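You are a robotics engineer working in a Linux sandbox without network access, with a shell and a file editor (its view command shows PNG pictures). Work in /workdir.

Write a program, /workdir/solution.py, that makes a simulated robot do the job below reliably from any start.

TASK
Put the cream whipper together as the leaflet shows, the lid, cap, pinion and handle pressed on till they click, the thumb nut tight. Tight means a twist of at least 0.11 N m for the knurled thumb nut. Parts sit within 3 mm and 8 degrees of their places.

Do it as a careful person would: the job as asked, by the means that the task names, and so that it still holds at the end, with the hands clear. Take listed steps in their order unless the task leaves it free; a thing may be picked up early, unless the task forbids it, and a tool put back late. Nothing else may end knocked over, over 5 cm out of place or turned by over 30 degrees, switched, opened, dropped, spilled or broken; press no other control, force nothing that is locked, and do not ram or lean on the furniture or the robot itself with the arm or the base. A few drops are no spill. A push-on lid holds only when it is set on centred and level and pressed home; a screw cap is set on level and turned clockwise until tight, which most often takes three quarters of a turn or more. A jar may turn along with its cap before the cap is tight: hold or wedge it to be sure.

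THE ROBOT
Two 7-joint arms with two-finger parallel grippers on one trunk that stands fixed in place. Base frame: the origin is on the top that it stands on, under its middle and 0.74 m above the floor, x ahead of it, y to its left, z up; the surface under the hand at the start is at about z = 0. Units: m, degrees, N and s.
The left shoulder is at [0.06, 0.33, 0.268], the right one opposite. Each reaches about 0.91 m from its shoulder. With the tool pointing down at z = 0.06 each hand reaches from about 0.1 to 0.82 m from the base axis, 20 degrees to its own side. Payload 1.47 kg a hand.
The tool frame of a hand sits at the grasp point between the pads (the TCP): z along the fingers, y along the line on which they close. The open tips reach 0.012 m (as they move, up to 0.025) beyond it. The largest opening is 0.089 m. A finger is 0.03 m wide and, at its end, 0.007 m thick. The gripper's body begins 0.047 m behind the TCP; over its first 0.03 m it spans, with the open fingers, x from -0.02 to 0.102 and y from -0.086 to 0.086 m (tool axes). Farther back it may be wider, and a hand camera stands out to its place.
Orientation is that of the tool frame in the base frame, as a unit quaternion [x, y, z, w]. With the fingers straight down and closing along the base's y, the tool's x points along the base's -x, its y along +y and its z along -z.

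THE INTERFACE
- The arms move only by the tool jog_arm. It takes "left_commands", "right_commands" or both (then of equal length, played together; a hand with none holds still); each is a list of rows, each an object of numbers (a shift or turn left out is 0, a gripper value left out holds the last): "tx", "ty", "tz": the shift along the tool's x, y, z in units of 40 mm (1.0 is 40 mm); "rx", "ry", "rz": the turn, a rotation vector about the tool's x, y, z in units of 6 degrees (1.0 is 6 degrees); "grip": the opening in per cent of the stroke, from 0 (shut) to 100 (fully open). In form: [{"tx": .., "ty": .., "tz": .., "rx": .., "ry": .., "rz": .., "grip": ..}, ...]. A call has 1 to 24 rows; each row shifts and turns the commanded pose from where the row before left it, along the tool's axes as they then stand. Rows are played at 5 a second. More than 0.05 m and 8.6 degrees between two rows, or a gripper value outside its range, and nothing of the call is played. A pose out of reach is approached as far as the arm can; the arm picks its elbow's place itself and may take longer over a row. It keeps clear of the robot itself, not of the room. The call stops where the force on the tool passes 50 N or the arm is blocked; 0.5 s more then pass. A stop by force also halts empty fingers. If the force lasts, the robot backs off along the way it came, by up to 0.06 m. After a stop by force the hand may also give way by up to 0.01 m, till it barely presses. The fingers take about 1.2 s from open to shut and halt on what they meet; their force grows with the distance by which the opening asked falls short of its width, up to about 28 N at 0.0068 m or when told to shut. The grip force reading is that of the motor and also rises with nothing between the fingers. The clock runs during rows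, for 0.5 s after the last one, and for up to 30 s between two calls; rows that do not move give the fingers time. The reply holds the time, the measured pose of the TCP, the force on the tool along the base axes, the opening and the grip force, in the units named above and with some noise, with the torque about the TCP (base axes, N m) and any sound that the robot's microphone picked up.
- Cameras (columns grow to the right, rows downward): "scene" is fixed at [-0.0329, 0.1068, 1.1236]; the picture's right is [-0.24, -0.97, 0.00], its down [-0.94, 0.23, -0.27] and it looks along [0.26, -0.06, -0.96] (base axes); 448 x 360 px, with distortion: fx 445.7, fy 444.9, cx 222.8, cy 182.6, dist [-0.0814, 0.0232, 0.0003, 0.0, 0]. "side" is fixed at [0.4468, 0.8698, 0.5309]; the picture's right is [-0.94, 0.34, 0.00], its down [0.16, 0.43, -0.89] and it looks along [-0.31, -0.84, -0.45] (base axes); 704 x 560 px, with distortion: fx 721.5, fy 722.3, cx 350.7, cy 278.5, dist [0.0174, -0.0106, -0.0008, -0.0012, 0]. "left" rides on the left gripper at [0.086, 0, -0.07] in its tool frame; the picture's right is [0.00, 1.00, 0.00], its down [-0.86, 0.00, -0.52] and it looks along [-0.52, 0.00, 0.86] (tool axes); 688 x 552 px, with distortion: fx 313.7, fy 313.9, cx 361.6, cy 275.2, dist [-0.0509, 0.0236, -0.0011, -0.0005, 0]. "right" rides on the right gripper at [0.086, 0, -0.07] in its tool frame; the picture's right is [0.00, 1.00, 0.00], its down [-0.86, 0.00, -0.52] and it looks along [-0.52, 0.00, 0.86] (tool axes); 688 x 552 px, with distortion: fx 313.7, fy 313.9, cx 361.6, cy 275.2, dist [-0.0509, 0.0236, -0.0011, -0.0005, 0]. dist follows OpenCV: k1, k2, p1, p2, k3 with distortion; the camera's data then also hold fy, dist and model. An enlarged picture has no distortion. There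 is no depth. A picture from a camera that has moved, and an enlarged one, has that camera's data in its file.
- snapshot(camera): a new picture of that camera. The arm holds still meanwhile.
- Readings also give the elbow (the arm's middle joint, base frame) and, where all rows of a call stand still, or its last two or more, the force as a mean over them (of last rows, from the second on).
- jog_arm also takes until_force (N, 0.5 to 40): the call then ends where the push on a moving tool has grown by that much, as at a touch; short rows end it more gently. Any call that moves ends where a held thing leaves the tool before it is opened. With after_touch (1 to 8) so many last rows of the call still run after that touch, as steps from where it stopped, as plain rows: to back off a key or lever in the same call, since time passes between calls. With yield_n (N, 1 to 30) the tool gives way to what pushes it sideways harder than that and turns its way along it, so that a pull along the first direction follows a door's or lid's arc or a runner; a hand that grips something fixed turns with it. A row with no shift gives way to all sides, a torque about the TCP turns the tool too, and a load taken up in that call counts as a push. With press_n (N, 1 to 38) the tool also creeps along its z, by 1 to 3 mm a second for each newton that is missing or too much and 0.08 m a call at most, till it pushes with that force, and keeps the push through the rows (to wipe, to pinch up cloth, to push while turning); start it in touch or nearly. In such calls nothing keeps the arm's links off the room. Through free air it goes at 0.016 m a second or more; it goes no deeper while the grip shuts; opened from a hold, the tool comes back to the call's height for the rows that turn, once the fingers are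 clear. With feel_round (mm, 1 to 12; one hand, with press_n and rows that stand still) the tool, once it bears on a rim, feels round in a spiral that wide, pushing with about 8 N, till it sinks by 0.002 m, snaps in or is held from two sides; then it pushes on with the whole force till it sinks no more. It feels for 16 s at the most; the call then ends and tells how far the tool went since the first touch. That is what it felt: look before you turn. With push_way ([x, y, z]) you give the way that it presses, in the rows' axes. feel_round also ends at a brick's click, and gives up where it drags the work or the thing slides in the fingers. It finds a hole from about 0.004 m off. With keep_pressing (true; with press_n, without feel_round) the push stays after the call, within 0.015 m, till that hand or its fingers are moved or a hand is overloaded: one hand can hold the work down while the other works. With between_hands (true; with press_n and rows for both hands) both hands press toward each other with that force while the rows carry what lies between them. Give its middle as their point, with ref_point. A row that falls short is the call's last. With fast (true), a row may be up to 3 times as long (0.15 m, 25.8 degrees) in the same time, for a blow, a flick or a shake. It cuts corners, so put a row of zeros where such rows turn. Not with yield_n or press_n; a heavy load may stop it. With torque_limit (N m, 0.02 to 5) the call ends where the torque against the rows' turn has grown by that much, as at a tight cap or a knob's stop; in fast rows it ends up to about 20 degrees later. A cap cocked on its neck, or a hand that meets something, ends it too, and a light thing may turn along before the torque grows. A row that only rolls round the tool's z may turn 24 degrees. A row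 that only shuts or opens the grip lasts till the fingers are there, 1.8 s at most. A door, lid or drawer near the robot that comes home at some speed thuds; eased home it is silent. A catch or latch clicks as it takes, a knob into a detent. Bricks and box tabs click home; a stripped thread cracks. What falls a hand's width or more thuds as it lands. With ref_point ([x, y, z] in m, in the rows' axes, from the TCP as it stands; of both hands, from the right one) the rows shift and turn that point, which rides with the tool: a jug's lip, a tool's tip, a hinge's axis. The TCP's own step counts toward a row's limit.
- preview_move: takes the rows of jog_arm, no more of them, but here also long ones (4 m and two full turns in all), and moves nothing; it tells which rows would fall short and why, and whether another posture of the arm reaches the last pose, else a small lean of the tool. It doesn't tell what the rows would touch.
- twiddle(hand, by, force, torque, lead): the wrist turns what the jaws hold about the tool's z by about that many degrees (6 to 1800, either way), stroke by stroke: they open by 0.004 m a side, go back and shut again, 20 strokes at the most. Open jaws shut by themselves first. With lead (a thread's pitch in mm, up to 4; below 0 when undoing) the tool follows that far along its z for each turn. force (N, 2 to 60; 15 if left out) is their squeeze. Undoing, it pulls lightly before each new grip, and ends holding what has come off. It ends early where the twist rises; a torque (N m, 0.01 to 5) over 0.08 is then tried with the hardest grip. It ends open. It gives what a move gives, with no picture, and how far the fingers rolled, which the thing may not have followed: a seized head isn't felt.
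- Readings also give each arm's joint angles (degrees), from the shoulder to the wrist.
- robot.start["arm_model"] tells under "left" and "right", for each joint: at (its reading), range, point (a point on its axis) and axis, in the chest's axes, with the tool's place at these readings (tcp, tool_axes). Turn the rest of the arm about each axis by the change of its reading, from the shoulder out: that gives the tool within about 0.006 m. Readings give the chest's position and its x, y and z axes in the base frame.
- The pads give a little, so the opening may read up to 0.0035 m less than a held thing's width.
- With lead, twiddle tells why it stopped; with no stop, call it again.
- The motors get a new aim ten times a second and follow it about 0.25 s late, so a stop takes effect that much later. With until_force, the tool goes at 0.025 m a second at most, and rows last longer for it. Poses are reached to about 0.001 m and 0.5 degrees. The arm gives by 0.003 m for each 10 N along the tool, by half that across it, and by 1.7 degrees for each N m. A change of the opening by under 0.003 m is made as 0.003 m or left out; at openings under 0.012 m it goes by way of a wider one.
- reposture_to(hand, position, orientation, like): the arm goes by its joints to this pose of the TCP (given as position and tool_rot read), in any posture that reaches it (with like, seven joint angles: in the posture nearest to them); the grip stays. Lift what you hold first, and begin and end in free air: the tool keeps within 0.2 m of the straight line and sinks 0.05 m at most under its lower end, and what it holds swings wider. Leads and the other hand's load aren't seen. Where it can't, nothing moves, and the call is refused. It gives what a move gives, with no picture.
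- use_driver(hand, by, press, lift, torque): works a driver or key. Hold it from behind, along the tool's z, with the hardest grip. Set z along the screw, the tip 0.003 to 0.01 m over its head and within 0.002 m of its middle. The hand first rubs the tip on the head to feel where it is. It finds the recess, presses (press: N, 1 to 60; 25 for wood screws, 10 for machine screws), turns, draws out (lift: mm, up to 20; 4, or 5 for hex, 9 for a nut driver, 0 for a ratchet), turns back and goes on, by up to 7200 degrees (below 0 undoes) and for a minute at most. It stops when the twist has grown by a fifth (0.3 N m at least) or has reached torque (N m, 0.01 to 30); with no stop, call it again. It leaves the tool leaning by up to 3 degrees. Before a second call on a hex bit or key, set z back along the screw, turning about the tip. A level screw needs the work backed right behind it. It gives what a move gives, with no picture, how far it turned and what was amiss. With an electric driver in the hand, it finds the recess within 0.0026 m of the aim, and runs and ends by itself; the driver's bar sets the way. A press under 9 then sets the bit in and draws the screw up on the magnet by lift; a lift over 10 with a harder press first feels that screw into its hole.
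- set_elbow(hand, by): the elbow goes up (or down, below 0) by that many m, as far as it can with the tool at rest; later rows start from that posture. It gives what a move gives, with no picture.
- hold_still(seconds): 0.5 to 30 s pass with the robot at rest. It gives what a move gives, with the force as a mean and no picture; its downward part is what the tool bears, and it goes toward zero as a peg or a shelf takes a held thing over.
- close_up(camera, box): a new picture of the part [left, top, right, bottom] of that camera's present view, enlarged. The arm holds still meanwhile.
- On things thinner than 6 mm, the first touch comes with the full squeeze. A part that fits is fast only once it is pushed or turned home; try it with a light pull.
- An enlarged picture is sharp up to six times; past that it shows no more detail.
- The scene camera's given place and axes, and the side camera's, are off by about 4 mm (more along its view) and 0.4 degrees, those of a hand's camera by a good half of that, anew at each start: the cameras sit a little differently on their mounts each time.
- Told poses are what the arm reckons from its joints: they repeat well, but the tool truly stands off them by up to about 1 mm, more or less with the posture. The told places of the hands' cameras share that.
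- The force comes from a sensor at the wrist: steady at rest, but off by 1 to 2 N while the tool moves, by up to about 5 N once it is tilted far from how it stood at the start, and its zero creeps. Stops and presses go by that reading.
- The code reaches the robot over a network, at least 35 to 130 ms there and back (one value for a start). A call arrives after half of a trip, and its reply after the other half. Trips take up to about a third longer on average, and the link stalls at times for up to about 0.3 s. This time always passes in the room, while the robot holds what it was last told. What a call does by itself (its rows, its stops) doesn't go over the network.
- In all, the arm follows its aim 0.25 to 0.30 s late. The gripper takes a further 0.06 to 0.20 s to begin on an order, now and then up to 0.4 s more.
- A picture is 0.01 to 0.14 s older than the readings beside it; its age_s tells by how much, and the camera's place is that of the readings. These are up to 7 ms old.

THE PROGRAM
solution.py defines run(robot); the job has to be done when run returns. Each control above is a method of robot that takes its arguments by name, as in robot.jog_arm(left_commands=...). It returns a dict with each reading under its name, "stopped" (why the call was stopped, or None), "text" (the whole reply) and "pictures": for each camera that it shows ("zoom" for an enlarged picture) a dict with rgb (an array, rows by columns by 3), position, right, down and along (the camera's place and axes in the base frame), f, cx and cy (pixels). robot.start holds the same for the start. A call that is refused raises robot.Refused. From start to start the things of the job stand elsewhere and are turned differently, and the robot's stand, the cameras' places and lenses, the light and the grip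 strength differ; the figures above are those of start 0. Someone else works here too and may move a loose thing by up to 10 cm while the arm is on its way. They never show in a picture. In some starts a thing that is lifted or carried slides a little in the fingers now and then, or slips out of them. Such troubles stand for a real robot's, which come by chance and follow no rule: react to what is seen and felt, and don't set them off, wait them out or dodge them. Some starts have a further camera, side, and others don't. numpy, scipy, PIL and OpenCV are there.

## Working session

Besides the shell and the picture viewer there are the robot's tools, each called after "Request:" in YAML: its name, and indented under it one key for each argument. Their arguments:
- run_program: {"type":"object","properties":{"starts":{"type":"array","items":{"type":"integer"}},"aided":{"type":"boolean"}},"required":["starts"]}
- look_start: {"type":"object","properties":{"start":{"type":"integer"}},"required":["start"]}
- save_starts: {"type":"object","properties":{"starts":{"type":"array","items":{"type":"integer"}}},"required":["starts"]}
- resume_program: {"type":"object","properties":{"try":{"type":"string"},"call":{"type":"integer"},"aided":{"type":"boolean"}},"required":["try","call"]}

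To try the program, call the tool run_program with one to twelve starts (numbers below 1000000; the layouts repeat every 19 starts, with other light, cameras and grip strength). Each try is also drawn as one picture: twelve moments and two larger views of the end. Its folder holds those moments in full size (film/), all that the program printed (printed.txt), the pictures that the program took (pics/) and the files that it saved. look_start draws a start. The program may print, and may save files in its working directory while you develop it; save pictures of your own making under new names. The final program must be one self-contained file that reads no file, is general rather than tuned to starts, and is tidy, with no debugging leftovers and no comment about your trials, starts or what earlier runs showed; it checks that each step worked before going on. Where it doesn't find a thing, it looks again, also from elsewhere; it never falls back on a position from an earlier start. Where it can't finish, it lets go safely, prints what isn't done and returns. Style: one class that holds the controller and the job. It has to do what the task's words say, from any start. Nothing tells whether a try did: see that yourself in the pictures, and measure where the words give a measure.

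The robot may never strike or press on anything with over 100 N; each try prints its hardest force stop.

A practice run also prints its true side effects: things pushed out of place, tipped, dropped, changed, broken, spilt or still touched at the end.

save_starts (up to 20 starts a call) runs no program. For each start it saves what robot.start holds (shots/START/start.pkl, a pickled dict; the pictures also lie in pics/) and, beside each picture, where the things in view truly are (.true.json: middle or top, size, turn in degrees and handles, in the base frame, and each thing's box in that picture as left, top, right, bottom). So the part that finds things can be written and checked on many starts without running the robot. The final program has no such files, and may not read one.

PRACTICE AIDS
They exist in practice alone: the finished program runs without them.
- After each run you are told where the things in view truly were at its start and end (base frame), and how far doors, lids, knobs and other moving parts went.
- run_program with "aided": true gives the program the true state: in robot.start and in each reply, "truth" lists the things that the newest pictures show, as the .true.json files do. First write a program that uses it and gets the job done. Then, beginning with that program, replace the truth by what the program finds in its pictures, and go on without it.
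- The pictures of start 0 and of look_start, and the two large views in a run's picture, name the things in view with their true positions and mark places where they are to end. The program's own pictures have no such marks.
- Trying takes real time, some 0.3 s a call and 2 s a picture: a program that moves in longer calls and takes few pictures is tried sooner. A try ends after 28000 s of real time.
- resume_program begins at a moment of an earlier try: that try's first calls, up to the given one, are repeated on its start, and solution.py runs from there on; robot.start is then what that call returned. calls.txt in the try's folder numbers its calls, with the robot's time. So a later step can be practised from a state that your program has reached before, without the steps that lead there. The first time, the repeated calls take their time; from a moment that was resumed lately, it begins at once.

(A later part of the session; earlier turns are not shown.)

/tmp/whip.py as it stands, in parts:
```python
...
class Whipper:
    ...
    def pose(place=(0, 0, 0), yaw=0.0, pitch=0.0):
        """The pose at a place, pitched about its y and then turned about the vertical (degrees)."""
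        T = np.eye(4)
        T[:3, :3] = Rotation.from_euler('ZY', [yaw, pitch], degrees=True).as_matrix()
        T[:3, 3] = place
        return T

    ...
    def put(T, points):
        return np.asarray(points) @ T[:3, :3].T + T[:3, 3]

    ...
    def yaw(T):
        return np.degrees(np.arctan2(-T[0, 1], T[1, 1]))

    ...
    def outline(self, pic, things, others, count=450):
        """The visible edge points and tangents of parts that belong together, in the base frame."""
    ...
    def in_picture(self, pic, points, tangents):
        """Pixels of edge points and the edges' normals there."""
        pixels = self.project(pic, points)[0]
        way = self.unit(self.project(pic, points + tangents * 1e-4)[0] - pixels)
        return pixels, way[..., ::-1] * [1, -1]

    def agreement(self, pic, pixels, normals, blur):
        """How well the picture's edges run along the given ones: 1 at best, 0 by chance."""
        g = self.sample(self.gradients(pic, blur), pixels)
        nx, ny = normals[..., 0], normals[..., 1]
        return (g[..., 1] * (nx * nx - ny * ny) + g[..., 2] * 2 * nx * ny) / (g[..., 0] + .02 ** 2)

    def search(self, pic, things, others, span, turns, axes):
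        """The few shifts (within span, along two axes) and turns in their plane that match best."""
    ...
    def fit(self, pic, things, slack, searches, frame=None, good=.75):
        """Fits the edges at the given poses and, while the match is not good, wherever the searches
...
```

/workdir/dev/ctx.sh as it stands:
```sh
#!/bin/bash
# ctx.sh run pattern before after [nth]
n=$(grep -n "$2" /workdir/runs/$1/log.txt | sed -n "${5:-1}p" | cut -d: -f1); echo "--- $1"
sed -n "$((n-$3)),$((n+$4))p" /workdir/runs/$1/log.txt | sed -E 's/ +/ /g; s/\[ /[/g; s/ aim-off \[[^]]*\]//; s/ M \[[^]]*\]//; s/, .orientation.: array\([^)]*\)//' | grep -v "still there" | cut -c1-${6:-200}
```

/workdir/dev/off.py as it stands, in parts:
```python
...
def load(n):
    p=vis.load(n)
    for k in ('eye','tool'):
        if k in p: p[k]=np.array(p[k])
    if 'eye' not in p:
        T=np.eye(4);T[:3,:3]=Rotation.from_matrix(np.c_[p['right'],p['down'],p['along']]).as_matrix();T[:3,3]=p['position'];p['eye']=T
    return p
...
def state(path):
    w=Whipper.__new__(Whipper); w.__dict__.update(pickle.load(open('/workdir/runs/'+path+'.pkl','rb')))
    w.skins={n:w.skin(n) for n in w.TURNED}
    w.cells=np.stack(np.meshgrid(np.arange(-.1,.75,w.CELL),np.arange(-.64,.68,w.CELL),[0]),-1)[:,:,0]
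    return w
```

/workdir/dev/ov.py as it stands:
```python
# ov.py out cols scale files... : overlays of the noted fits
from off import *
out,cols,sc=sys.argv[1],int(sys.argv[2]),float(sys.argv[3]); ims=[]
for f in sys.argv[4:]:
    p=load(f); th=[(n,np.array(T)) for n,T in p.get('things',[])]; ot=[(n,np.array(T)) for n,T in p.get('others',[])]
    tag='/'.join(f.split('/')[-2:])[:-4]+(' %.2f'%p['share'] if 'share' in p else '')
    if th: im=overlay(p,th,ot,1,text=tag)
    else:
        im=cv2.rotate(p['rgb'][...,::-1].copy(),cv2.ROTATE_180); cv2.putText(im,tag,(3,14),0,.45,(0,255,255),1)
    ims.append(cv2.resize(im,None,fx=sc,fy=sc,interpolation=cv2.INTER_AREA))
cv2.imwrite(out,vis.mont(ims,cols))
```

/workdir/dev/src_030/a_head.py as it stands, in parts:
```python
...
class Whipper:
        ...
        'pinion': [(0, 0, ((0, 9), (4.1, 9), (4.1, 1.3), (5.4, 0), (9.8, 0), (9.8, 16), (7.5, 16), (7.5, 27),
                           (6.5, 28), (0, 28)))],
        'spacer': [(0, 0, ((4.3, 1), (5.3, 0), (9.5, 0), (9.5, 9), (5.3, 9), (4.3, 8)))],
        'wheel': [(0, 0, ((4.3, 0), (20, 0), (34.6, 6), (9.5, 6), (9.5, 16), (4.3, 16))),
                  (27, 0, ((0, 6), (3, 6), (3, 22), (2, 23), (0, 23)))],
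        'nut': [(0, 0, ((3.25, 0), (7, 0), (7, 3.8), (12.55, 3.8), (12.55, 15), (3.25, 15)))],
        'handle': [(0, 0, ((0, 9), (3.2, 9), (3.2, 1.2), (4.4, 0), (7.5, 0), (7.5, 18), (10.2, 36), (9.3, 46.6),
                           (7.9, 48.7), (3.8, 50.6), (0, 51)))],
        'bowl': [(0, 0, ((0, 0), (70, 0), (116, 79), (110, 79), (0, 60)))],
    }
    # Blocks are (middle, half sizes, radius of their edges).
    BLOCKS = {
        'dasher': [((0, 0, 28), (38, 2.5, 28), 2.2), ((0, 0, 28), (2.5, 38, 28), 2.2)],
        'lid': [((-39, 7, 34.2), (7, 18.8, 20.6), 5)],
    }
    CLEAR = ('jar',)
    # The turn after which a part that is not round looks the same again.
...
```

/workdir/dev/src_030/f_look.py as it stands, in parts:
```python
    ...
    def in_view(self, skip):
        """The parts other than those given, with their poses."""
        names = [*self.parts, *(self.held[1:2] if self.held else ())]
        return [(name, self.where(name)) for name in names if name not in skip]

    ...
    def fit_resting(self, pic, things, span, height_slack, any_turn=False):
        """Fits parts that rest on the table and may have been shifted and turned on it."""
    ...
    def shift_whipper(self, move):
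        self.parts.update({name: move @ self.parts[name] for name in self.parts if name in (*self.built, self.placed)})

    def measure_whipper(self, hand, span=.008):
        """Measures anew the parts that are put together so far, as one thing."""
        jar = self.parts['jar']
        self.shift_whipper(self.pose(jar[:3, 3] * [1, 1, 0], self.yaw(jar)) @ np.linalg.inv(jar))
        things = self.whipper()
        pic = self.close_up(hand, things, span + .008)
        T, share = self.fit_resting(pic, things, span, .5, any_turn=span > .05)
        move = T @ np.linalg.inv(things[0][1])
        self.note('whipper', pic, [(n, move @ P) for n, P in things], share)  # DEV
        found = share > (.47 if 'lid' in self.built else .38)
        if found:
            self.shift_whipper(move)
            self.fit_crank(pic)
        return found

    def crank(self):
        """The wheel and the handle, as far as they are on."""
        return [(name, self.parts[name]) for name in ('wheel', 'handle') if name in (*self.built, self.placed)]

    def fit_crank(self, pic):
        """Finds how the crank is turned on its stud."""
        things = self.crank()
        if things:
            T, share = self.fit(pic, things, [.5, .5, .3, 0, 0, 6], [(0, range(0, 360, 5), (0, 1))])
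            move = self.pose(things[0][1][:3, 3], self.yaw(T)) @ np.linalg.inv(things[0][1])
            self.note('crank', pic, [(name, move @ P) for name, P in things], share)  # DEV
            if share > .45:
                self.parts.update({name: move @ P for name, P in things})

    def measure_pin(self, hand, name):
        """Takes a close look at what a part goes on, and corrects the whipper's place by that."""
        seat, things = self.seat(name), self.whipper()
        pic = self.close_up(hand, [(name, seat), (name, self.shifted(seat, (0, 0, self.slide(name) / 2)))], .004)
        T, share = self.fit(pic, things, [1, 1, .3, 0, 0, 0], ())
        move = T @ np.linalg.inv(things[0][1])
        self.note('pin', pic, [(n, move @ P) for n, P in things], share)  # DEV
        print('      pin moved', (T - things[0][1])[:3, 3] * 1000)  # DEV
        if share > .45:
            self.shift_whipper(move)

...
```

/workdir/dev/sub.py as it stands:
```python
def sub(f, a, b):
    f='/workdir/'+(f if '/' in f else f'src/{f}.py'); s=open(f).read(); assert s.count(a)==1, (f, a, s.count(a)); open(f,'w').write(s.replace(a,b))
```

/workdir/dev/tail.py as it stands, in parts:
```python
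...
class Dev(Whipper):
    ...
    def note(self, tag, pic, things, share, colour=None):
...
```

```bash
cd /workdir && . dev/env; fs=$(for r in 030_start60 030_start61 030_start67 029_start39 030_start66 030_start71; do n=$(grep -n "twist at the wrist" runs/$r/log.txt | head -1 | cut -d: -f1); k=$(tail -n +$n runs/$r/log.txt | grep -o -m1 "k[0-9]*_whipper_lid"); echo runs/$r/$k.png; done); python3 dev/ov.py /tmp/o.png 3 .6 $fs
```

```text
(no output)
```

View /tmp/o.png

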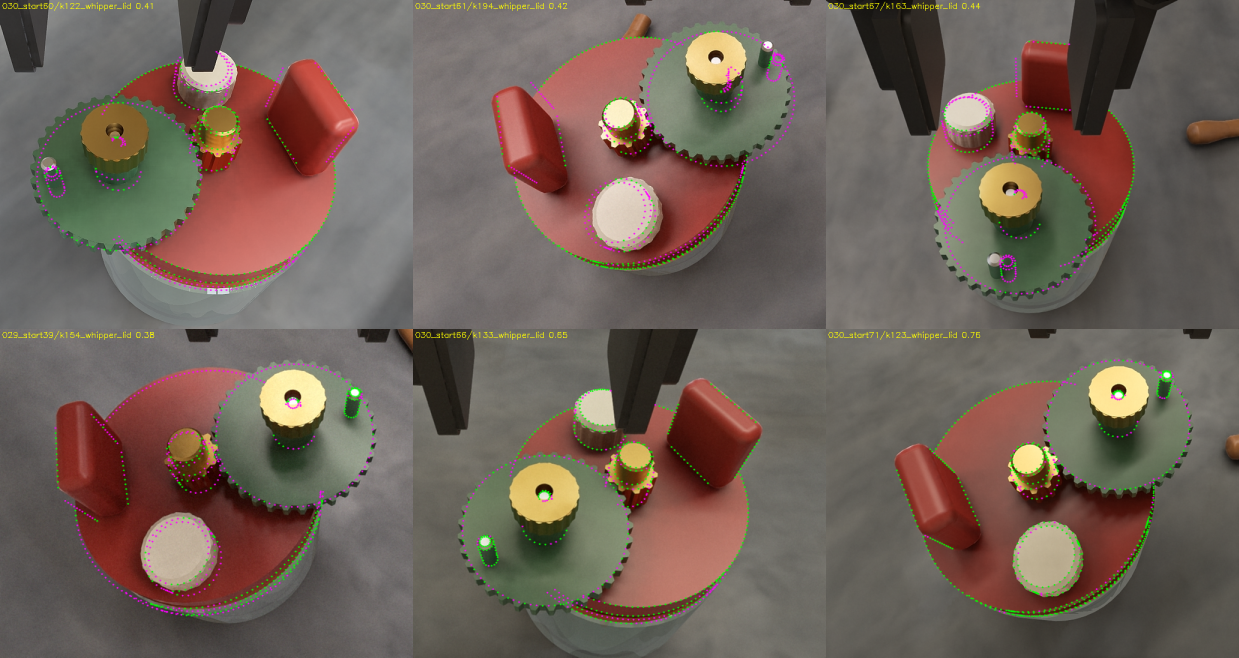

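```bash
cd /workdir && . dev/env; python3 - <<'E'
import glob,re,collections
R=collections.defaultdict(list)
for f in sorted(glob.glob('runs/0[23]*/log.txt')):
    L=open(f).read().split('\n'); part=None
    for i,l in enumerate(L):
        if l.startswith('== dump'): part=l.split()[2]
        if 'heard: snap' in l and 'pressed' in L[i+1]:
            m=re.search(r'pressed (\d+) left ([-\d.]+)',L[i+1]); p=re.search(r'pressed (\d+) left ([-\d.]+)',L[i-1])
            R[part].append((int(m[1]),float(p[2]) if p else None,float(m[2])))
for k,v in R.items(): print(k,sorted(collections.Counter(x[0] for x in v).items()))
print(sorted(R['handle'],key=lambda x:x[0]))
E
dev/ctx.sh 030_start72 "crank off 99" 16 3;  dev/ctx.sh 030_start66 "crank off 17" 6 9
```

```text
found [(14, 1)]
lid [(20, 14), (26, 11), (32, 12)]
cap [(14, 8), (20, 6), (26, 20), (32, 3)]
pinion [(14, 4), (20, 10), (26, 16), (32, 2)]
handle [(8, 1), (14, 15), (20, 7)]
[(8, None, -1.9), (14, -0.9, -2.0), (14, -0.4, -1.6), (14, -0.1, -1.4), (14, -0.3, -1.3), (14, -0.0, -0.7), (14, -0.6, -1.4), (14, 0.1, -1.0), (14, -0.2, -1.4), (14, -0.8, -1.9), (14, 0.0, -1.2), (14, -0.1, -1.0), (14, 0.0, -1.4), (14, 0.2, -1.0), (14, 0.0, -1.1), (14, -0.4, -1.6), (20, -0.6, -1.3), (20, -1.0, -1.9), (20, -1.2, -2.3), (20, -0.7, -1.5), (20, -0.7, -1.4), (20, -0.4, -1.7), (20, -0.5, -1.3)]
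--- 030_start72
k165_load_handle s91 at [348.77 -109.53 197.49] lean 0.2 yaw 107.8 own [-1.2 1.16 56.41] change [-0.48 -0.02 0.61] rot [0.16 0.03 -0. ] ERR [-2.29 0.4 -2.01] tilt 1
k166_whipper_lid s66 at [358.9 -60.01 102.31] lean 0.0 yaw -132.8 ERR [-1.11 -0.99 -0.29] tilt 0
k167_crank_wheel s59 at [327.64 -93.74 125.63] lean 0.0 yaw -32.5 ERR [-1.36 -1.74 0.13] tilt 0
k168_load_handle s86 at [349.24 -109.74 162.84] lean 0.2 yaw 107.4 own [-1.11 1.16 56.42] change [0.1 -0. 0.02] rot [-0.05 -0.13 -0. ] ERR [-1.71 0.19 -1.66] tilt 1
k169_pin_lid s53 at [358.79 -59.85 102.33] lean 0.0 yaw -132.8 ERR [-1.22 -0.83 -0.27] tilt 0
 pin moved [-0.11 0.16 0.02]
 lined up handle miss [-0.25 -0.13 19.64] tilt 2 r t 843.0 F [0.0, 0.0, 0.2] w 0.02
 touch handle miss [-0.72 0.18 -1.46] tilt 2 r t 845.4 F [0.1, -0.3, 2.4] w 0.02
 > 489 jog_arm 859.3 ['stopped in row 9 (right hand): touch']
 pressed 8 left 0.2 side [1.7 0.79] r t 861.3 F [0.1, -0.4, 7.9] w 0.0
 > 491 jog_arm 863.3 ['heard: snap']
 pressed 14 left -1.0 side [2.3 0.29] r t 863.3 F [0.3, -1.3, 13.8] w 0.0
k170_whipper_lid s72 at [359.02 -60.26 102.37] lean 0.0 yaw -133.1 ERR [-0.98 -1.25 -0.23] tilt 0
k171_crank_wheel s63 at [327.6 -93.86 125.67] lean 0.0 yaw -33.8 ERR [-0.4 -1.86 0.17] tilt 0
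k172_seated_handle s95 at [349.81 -109.44 130.8 ] lean 0.3 yaw 106.2 ERR [-0.28 -1.56 -1.7 ] tilt 0
 seated off [-0.24 -0.57 -1.37] yaw 139.99951732461457
 crank off 99.28748835561778
k173_whipper_lid s66 at [358.95 -60.11 102.26] lean 0.0 yaw -132.8 ERR [-1.04 -1.09 -0.34] tilt 0
k174_crank_wheel s53 at [327.71 -93.86 125.58] lean 0.0 yaw -62.3 ERR [-0.29 -0.86 0.08] tilt 0
 crank off 70.52345966441284
--- 030_start66
 touch wheel miss [0.54 0.08 17.28] tilt 10 r t 574.3 F [0.3, 0.8, -1.6] w 0.0183
 pushed wheel miss [0.37 0.7 0.7 ] tilt 10 r t 576.9 F [-1.8, -0.4, 5.4] w 0.0183
k119_whipper_lid s63 at [333.54 -41.68 102.47] lean 0.1 yaw -48.5 ERR [-0.43 -0.66 -0.13] tilt 0
k120_crank_wheel s59 at [364.06 -76.1 125.76] lean 0.0 yaw -31.1 ERR [0.06 -0.1 0.26] tilt 0
k121_seated_wheel s63 at [364.14 -76.28 126.23] lean 0.3 yaw -31.0 ERR [0.2 -0.3 0.73] tilt 0
 seated off [0.09 -0.18 0.47] yaw 17.50766699145474
 crank off 17.358499081130887
k122_whipper_lid s59 at [334.25 -40.32 102.24] lean 0.1 yaw -49.0 ERR [0.27 0.69 -0.36] tilt 0
k123_crank_wheel s54 at [364.44 -75.03 125.54] lean 0.0 yaw -164.7 ERR [0.44 0.97 0.04] tilt 0
 crank off -115.65189480218703
k124_whipper_lid s69 at [333.67 -40.49 102.46] lean 0.1 yaw -49.0 ERR [-0.31 0.54 -0.14] tilt 0
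k125_crank_wheel s51 at [363.88 -75.17 125.78] lean 0.0 yaw -47.5 ERR [-0.12 0.83 0.28] tilt 0
 crank off 1.4767396801044905
== dump nut call 421 t 625.4 cpu 108
k126_measure_nut s75 at [354.17 -370.48 0.18] lean 0.0 yaw 90.0 ERR [-0.83 -0.48 -0.32] tilt 0
 gripped nut off [-0.02 -0.01 0.22] tilt 0 r t 647.2 F [0.7, 1.1, 0.6] w 0.0248
```

```bash
cd /workdir && . dev/env; python3 dev/ov.py /tmp/o.png 3 .6 runs/030_start66/k12[035]_crank_wheel.png runs/030_start60/k134_crank_wheel.png runs/030_start72/k174_crank_wheel.png runs/029_start39/k160_crank_wheel.png; cat dev/t_crank.py
```

```text
from off import *
import time
w=state('025_start44/state_end')
for d in sorted(glob.glob('/workdir/runs/025_start*')):
    fs=sorted(glob.glob(d+'/k*_seated_wheel.png'))
    if not fs: continue
    k0=fs[0].split('/')[-1]
    fs+=[f for f in sorted(glob.glob(d+'/k*_whipper_lid.png')) if f.split('/')[-1]>k0][:5]
    line=[]
    for f in sorted(fs):
        p=load(f); allp={n:np.array(T) for n,T in p['things']+p['others']}
        if 'wheel' not in allp: continue
        w.parts=allp; w.held=None
        th=[('wheel',w.pose(allp['wheel'][:3,3],w.yaw(allp['lid'])))]
        t=time.time()
        s0=w.refine(p,th,w.in_view(['wheel']),[1,1,.5,.1,.1,8],np.eye(3))[1]
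        T,s=w.fit(p,th,[1,1,.5,.1,.1,8],[(0,range(0,360,5),(0,1))])
        line.append(f"{f.split('/')[-1][1:6]} {s0:.2f}>{s:.2f} {(w.yaw(T)-w.yaw(allp['lid'])+180)%360-180:.1f}")
    print(d[-2:],*line,sep=' | ')
```

View /tmp/o.png

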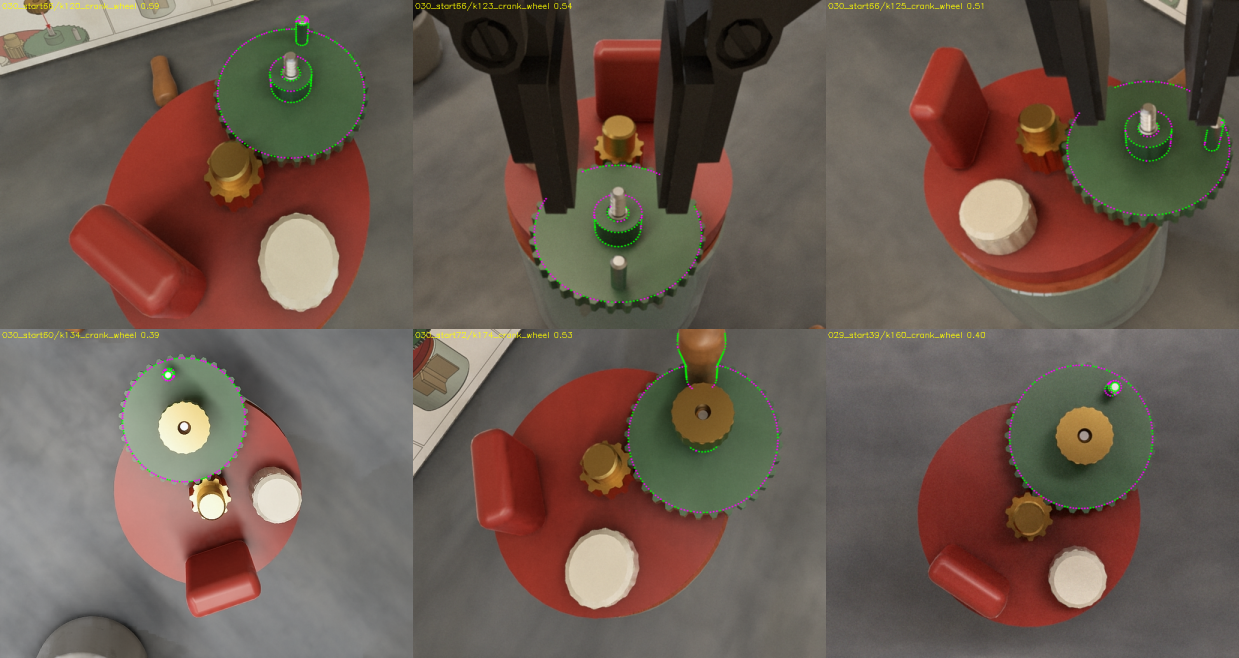

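```bash
cd /workdir && . dev/env; python3 - <<'E'
from sub import sub
s=open('src/f_look.py').read()
a=s.index("    def crank(self):"); b=s.index("    def measure_pin(")
s=s[:a]+'''    def crank(self):
        """The wheel and the handle, as far as they are on."""
        return [name for name in ('wheel', 'handle') if name in (*self.built, self.placed)]

    def fit_crank(self, pic):
        """Finds how the crank is turned on its stud, by its pin or the handle on that."""
        names, hub = self.crank(), self.parts['wheel']
        mark = 'handle' if 'handle' in names else 'pin'
        turns = [hub @ self.pose(yaw=turn) for turn in range(0, 360, 2)]
        sums, most = [], 1
        for T in turns:
            things = [(mark, T @ self.pose(np.array(self.STEPS['handle'][1]) / 1000))]
            points, tangents = self.outline(pic, things, self.in_view(names), 200)
            sums.append(self.agreement(pic, *self.in_picture(pic, points, tangents), 2).sum() if len(points) else 0)
            most = max(most, len(points))
        move = turns[np.argmax(sums)] @ np.linalg.inv(hub)
        self.note('crank', pic, [(name, move @ self.parts[name]) for name in names], max(sums) / most)  # DEV
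        self.sums = np.array(sums) / most  # DEV
        if max(sums) > .3 * most:
            self.parts.update({name: move @ self.parts[name] for name in names})

'''+s[b:]
s=s.replace("""            self.shift_whipper(move)
            self.fit_crank(pic)
""","""            self.shift_whipper(move)
            if self.crank():
                self.fit_crank(pic)
""")
open('src/f_look.py','w').write(s)
sub('a_head',"        'bowl': [(0, 0, ((0, 0), (70, 0)","        'pin': [(0, 0, ((0, 0), (3, 0), (3, 15.5), (2, 16.5), (0, 16.5)))],\n        'bowl': [(0, 0, ((0, 0), (70, 0)")
E
cat > dev/t_crank.py <<'E'
from off import *
import time
from multiprocessing import Pool
w=state('030_start57/state_end')
def one(d):
    line=[]
    for f in sorted(glob.glob(d+'/k*_crank_wheel.png')):
        p=load(f); allp={n:np.array(T) for n,T in p['things']+p['others']}
        w.parts=allp; w.held=None; w.placed=None; w.built=[n for n,_ in p['things']]; w.note=lambda *a:0
        old=w.yaw(allp['wheel']); t=time.time(); w.fit_crank(p)
        s=w.sums; i=s.argmax(); second=np.roll(s,-i)[8:-8].max()
        line.append(f"{100*s[i]:.0f}/{100*second:.0f}"+(f"({(2*i+180)%360-180})" if 1<i<179 else ''))
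    print(d[-2:],*line,'%.1fs'%(time.time()-t),flush=True)
Pool(2).map(one,sorted(glob.glob(sys.argv[1])),1)
E
python3 dev/t_crank.py 'runs/0[23][09]_start*'
```

```text
44 66/15 53/13 76/17 63/21 87/21 1.0s
45 42/18 0.8s
39 58/12 73/22 54/23 51/21 47/20 73/15 90/19 1.1s
46 65/18 77/16 84/16 74/19 67/22 0.9s
51 59/16 52/20 69/55 84/29 90/27 1.0s
54 57/10 56/14 73/14 83/22 70/23 0.8s
57 64/14 70/12 76/22 59/27 76/21 0.9s
59 68/6 64/8 67/17 65/22 67/21 0.8s
61 72/13 66/13 28/28 39/13 38/15 72/29 86/34 1.0s
60 37/14 44/12 33/23 63/8 60/9 50/15 77/14 60/8 59/10 77/25 89/30 1.0s
62 71/12 64/12 82/18 64/23 88/27 1.1s
66 61/10 74/22(116) 39/25 41/13 82/13 39/9 87/28 1.2s
69 59/11 53/15 72/30 64/20 90/42 1.1s
67 72/21 62/21 51/13 31/20 45/7 43/8 58/21 91/33 1.0s
71 55/10 59/13 73/29 58/19 83/31 0.9s
72 74/13 76/16 47/15 85/24 87/24 56/21 54/25 59/17 67/17 0.9s
74 64/13 61/22 50/14 85/28 66/21 0.8s
75 56/12 52/8 54/15 56/9 67/20 0.8smultiprocessing.pool.RemoteTraceback: 
"""
Traceback (most recent call last):
  File "/workdir/dev/t_crank.py", line 13, in one
    print(d[-2:],*line,'%.1fs'%(time.time()-t),flush=True)
                                            ^
UnboundLocalError: cannot access local variable 't' where it is not associated with a value
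"""

The above exception was the direct cause of the following exception:

Traceback (most recent call last):
  File "/workdir/dev/t_crank.py", line 14, in <module>
    Pool(2).map(one,sorted(glob.glob(sys.argv[1])),1)
    ~~~~~~~~~~~^^^^^^^^^^^^^^^^^^^^^^^^^^^^^^^^^^^^^^
UnboundLocalError: cannot access local variable 't' where it is not associated with a value
```

```bash
cd /workdir && . dev/env; python3 - <<'E'
from sub import sub
s=open('src/f_look.py').read()
a=s.index("        turns = [hub @ self.pose(yaw=turn) for turn in range(0, 360, 2)]"); b=s.index("    def measure_pin(")
s=s[:a]+'''        sums, most = [], 1
        for turn in range(0, 360, 2):
            T = hub @ self.pose(yaw=turn) @ self.pose(np.array(self.STEPS['handle'][1]) / 1000)
            points, tangents = self.outline(pic, [(mark, T)], self.in_view(names), 200)
            sums.append(self.agreement(pic, *self.in_picture(pic, points, tangents), 2).sum() if len(points) else 0)
            most = max(most, len(points))
        before, peak, after = np.roll(sums, 1 - np.argmax(sums))[:3]
        print('  crank match', round(peak / most, 2), 2 * np.argmax(sums))  # DEV
        if peak > .33 * most:
            turn = 2 * np.argmax(sums) + (after - before) / (2 * peak - before - after + 1e-9)
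            move = hub @ self.pose(yaw=turn) @ np.linalg.inv(hub)
            self.parts.update({name: move @ self.parts[name] for name in names})
            self.note('crank', pic, [(name, self.parts[name]) for name in names], peak / most)  # DEV

'''+s[b:]
open('src/f_look.py','w').write(s)
E
cat > dev/t_whip.py <<'E'
# capture range of the whipper's fit: turned about the post, shifted
from off import *
import time
from multiprocessing import Pool
w=state('030_start57/state_end')
def one(f):
    p=load(f); th=[(n,np.array(T)) for n,T in p['things']]
    w.parts={n:np.array(T) for n,T in p['things']+p['others']}; w.held=None; w.built=[n for n,_ in th]
    T,s=w.fit_resting(p,th,.008,.5); out=f'{f[9:23]} {p["share"]:.2f}>{s:.2f} '
    th=[(n,T@np.linalg.inv(th[0][1])@P) for n,P in th]; post=w.put(T,[.046,0,0])
    for a in (3,-5,7,-12,20):
        M=w.pose(post,a)@w.pose(-post); t=time.time()
        P,s2=w.fit_resting(p,[(n,M@P) for n,P in th],.008,.5)
        out+=f'| {s2:.2f} {w.yaw(np.linalg.inv(T)@P):.1f} {time.time()-t:.0f}s'
    print(out,flush=True)
import re
fs=[]
for d in sorted(glob.glob('runs/030_*')+glob.glob('runs/029_*')):
    m=re.search(r'twist at the wrist.*?(k\d+_whipper_lid)',open(d+'/log.txt').read(),re.S)
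    if m: fs.append(d+'/'+m[1]+'.png')
Pool(2).map(one,fs,1)
E
python3 dev/t_whip.py
```

```text
start44/k134_w 0.62>0.62 | 0.63 0.3 2s| 0.62 -0.0 2s| 0.63 0.2 2s| 0.62 -0.0 2s| 0.43 8.7 2s
start39/k154_w 0.38>0.67 | 0.67 -0.0 2s| 0.44 3.3 2s| 0.67 -0.0 2s| 0.66 -0.0 2s| 0.41 11.0 2s
start46/k170_w 0.70>0.70 | 0.68 0.0 2s| 0.52 3.6 2s| 0.52 3.9 2s| 0.70 -0.0 2s| 0.37 20.2 2s
start51/k150_w 0.65>0.65 | 0.64 0.0 2s| 0.49 4.3 2s| 0.65 0.0 2s| 0.65 0.0 2s| 0.22 18.9 2s
start54/k147_w 0.64>0.64 | 0.64 0.0 1s| 0.64 0.0 1s| 0.63 0.0 2s| 0.64 0.0 2s| 0.34 20.5 2s
start57/k164_w 0.67>0.67 | 0.67 -0.0 2s| 0.67 -0.0 2s| 0.66 -0.0 2s| 0.67 -0.0 2s| 0.41 9.8 2s
start59/k135_w 0.60>0.60 | 0.61 0.0 2s| 0.60 -0.0 2s| 0.40 2.6 2s| 0.60 0.0 2s| 0.32 21.0 2s
start60/k122_w 0.41>0.59 | 0.59 0.1 2s| 0.59 0.1 2s| 0.59 0.0 2s| 0.59 0.1 2s| 0.23 18.9 2s
start61/k194_w 0.42>0.68 | 0.70 0.2 1s| 0.68 0.0 2s| 0.68 0.1 2s| 0.69 0.1 2s| 0.37 19.7 2s
start62/k149_w 0.74>0.74 | 0.74 -0.0 1s| 0.40 -4.1 2s| 0.74 0.0 2s| 0.74 -0.0 2s| 0.33 17.2 2s
start66/k133_w 0.65>0.66 | 0.65 0.0 1s| 0.65 -0.1 2s| 0.47 3.3 2s| 0.66 0.0 2s| 0.31 21.4 2s
start67/k163_w 0.44>0.44 | 0.65 -4.2 2s| 0.65 -4.1 2s| 0.65 -4.2 2s| 0.65 -4.2 2s| 0.19 20.2 2s
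start71/k123_w 0.76>0.76 | 0.76 0.0 1s| 0.76 0.0 1s| 0.76 0.0 1s| 0.76 -0.0 1s| 0.49 8.5 2s
start69/k150_w 0.65>0.65 | 0.63 0.2 2s| 0.66 -0.0 1s| 0.66 0.0 2s| 0.66 0.0 2s| 0.42 9.8 2s
start72/k154_w 0.61>0.61 | 0.60 -0.0 2s| 0.49 2.3 2s| 0.49 2.3 2s| 0.60 -0.0 2s| 0.26 21.4 2s
start74/k153_w 0.68>0.68 | 0.68 0.0 1s| 0.48 -3.8 2s| 0.68 0.0 2s| 0.68 0.0 2s| 0.40 17.3 2s
start75/k142_w 0.67>0.67 | 0.67 0.0 2s| 0.67 -0.0 2s| 0.66 0.0 2s| 0.67 -0.0 2s| 0.38 20.2 2s
```

```bash
cd /workdir && . dev/env; python3 - <<'E'
from sub import sub
sub('f_look','''        searches = [(span, range(0, period, 10) if any_turn and period else (-9, 0, 9) if period else (0,), (0, 1))]
        if not any_turn:
            searches.append((2.5 * span, range(-40, 41, 10) if lying else (0,), (0, 1)))
        if period and not lying and (any_turn or name not in self.built):
            searches.append((0, range(0, period, 5), (0, 1)))
        return self.fit(pic, things, [5, 5, height_slack, give, give, 8 * (period > 0)], searches)
''','''        if any_turn:
            searches = [(span, range(0, period or 1, 10))]
        else:
            searches = [(span, (-9, 0, 9) if period else (0,)), (2.5 * span, range(-40, 41, 10) if period else (0,))]
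        if period and not lying:
            searches += [(0, range(0, period, 5))] * (any_turn or name not in self.built) + [(.004, range(-6, 7, 2))]
        return self.fit(pic, things, [5, 5, height_slack, give, give, 8 * (period > 0)],
                        [(*search, (0, 1)) for search in searches])
''')
E
python3 dev/t_whip.py
```

```text
start44/k134_w 0.62>0.62 | 0.63 0.3 3s| 0.62 -0.0 3s| 0.63 0.2 3s| 0.62 -0.0 3s| 0.62 -0.0 3s
start39/k154_w 0.38>0.67 | 0.67 -0.0 4s| 0.67 -0.0 4s| 0.67 -0.0 4s| 0.66 -0.0 3s| 0.66 -0.0 3s
start46/k170_w 0.70>0.70 | 0.68 0.0 3s| 0.71 -0.0 4s| 0.71 -0.0 3s| 0.70 -0.0 3s| 0.70 0.0 4s
start51/k150_w 0.65>0.65 | 0.64 0.0 3s| 0.64 -0.0 3s| 0.65 0.0 3s| 0.65 0.0 4s| 0.65 0.0 3s
start54/k147_w 0.64>0.64 | 0.64 0.0 3s| 0.64 0.0 3s| 0.63 0.0 3s| 0.64 0.0 3s| 0.64 0.0 4s
start57/k164_w 0.67>0.67 | 0.67 -0.0 3s| 0.67 -0.0 3s| 0.66 -0.0 3s| 0.67 -0.0 4s| 0.67 -0.0 3s
start59/k135_w 0.60>0.60 | 0.61 0.0 3s| 0.60 -0.0 4s| 0.61 -0.0 3s| 0.60 0.0 5s| 0.61 -0.0 4s
start60/k122_w 0.41>0.59 | 0.59 0.1 3s| 0.59 0.1 3s| 0.59 0.0 4s| 0.59 0.1 4s| 0.59 0.1 3s
start61/k194_w 0.42>0.68 | 0.70 0.2 3s| 0.68 0.0 3s| 0.68 0.1 3s| 0.69 0.1 3s| 0.68 0.1 3s
start62/k149_w 0.74>0.74 | 0.74 -0.0 3s| 0.74 -0.0 3s| 0.74 0.0 3s| 0.74 -0.0 3s| 0.74 0.0 3s
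start66/k133_w 0.65>0.66 | 0.65 0.0 3s| 0.65 -0.1 3s| 0.65 0.0 3s| 0.66 0.0 3s| 0.65 0.0 3s
start67/k163_w 0.44>0.65 | 0.65 0.0 3s| 0.65 -0.0 3s| 0.65 -0.0 3s| 0.65 -0.0 3s| 0.65 0.0 3s
start71/k123_w 0.76>0.76 | 0.76 0.0 1s| 0.76 0.0 0s| 0.76 0.0 1s| 0.76 -0.0 0s| 0.76 -0.0 2s
start69/k150_w 0.65>0.65 | 0.63 0.2 3s| 0.66 -0.0 3s| 0.66 0.0 3s| 0.66 0.0 4s| 0.66 -0.0 3s
start72/k154_w 0.61>0.61 | 0.60 -0.0 3s| 0.60 -0.1 3s| 0.60 -0.1 3s| 0.60 -0.0 3s| 0.60 -0.0 3s
start74/k153_w 0.68>0.68 | 0.68 0.0 3s| 0.68 0.0 3s| 0.68 0.0 3s| 0.68 0.0 3s| 0.68 0.0 3s
start75/k142_w 0.67>0.67 | 0.67 0.0 3s| 0.67 -0.0 3s| 0.66 0.0 3s| 0.67 -0.0 3s| 0.67 0.0 3s
```

```bash
cd /workdir && . dev/env; python3 - <<'E'
import glob,re
for f in sorted(glob.glob('runs/0[23]*/log.txt')):
    L=open(f).read().split('\n')
    for i,l in enumerate(L):
        if 'SLIP' in l:
            n=L[i+1].split()[2]
            tr=[x for x in L[i:i+12] if 'TRUTH '+n in x]
            print(f[5:16],n,re.sub(r' +',' ',l)[6:60],'|',re.sub(r' +',' ',tr[-1]).split('->')[1][:40] if tr else '')
E
grep -h "TRUTH" runs/0[23]*/log.txt | awk '{print $2}' | sort | uniq -c; grep "TRUTH jar" runs/0[23]*/log.txt | head -20 | cut -c1-130
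```

```text
029_start39 pinion 264 jog_arm 384.6 at [342.5 206.8 120.3] snap |  [453. 260. 14.] tilt 0 call 265
029_start39 wheel 373 jog_arm 553.5 at [ 221. -120.8 76.3] snap |  [ 218. -118. 12.] tilt 0 call 374
029_start45 nut 398 jog_arm 595.8 at [ 235.4 -132.9 73.5] snap |  [ 193. -133. 8.] tilt 180 call 399
029_start45 nut 491 jog_arm 739.3 at [411.6 -66. 74. ] snap |  [ 457. -110. 13.] tilt 90 call 492
029_start46 wheel 379 jog_arm 594.7 at [ 368.2 -367.9 73.6] snap |  [ 343. -356. 12.] tilt 0 call 394
030_start57 ring 140 jog_arm 215.5 at [243.2 307.3 70.1] None |  [210. 337. 4.] tilt 0 call 141
030_start61 ring 137 jog_arm 188.2 at [429.7 295.6 68.1] None |  [368. 317. 4.] tilt 0 call 138
030_start61 lid 193 jog_arm 269.9 at [ 342.2 -144. 92. ] None |  [ 379. -149. 28.] tilt 0 call 194
030_start61 pinion 316 jog_arm 442.0 at [212.2 17.9 80.7] snap |  [242. 94. 10.] tilt 90 call 318
030_start61 pinion 367 jog_arm 522.7 at [362.7 -97. 68.9] snap |  [ 357. -104. 14.] tilt 0 call 368
030_start61 handle 582 jog_arm 1048.8 at [197.6 -38.5 66.5] snap |  [230. -40. 9.] tilt 86 call 583
030_start72 dasher 107 jog_arm 145.9 at [ 87.7 126.7 149.8] None |  [ 86. 129. 62.] tilt 0 call 108
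      1 cap
      6 dasher
     24 handle
      7 jar
      1 leaflet
      2 lid
     12 nut
   1913 paddle
     32 pinion
     43 ring
      1 spacer
     11 wheel
runs/025_start45/log.txt:   TRUTH jar [239. 138.  55.] -> [240. 143.  55.] tilt 0 call 547
runs/025_start45/log.txt:   TRUTH jar [242. 146.  55.] -> [242. 150.  55.] tilt 0 call 549
runs/027_start49/log.txt:   TRUTH jar [127.  58.  55.] -> [134.  64.  55.] tilt 0 call 387
runs/029_start44/log.txt:   TRUTH jar [362. -68.  55.] -> [358. -71.  55.] tilt 0 call 472
runs/029_start54/log.txt:   TRUTH jar [137.  44.  55.] -> [135.  48.  55.] tilt 0 call 479
runs/030_start74/log.txt:   TRUTH jar [211.  93.  55.] -> [214.  97.  55.] tilt 0 call 422
runs/030_start74/log.txt:   TRUTH jar [214.  97.  55.] -> [212. 102.  55.] tilt 0 call 423
```

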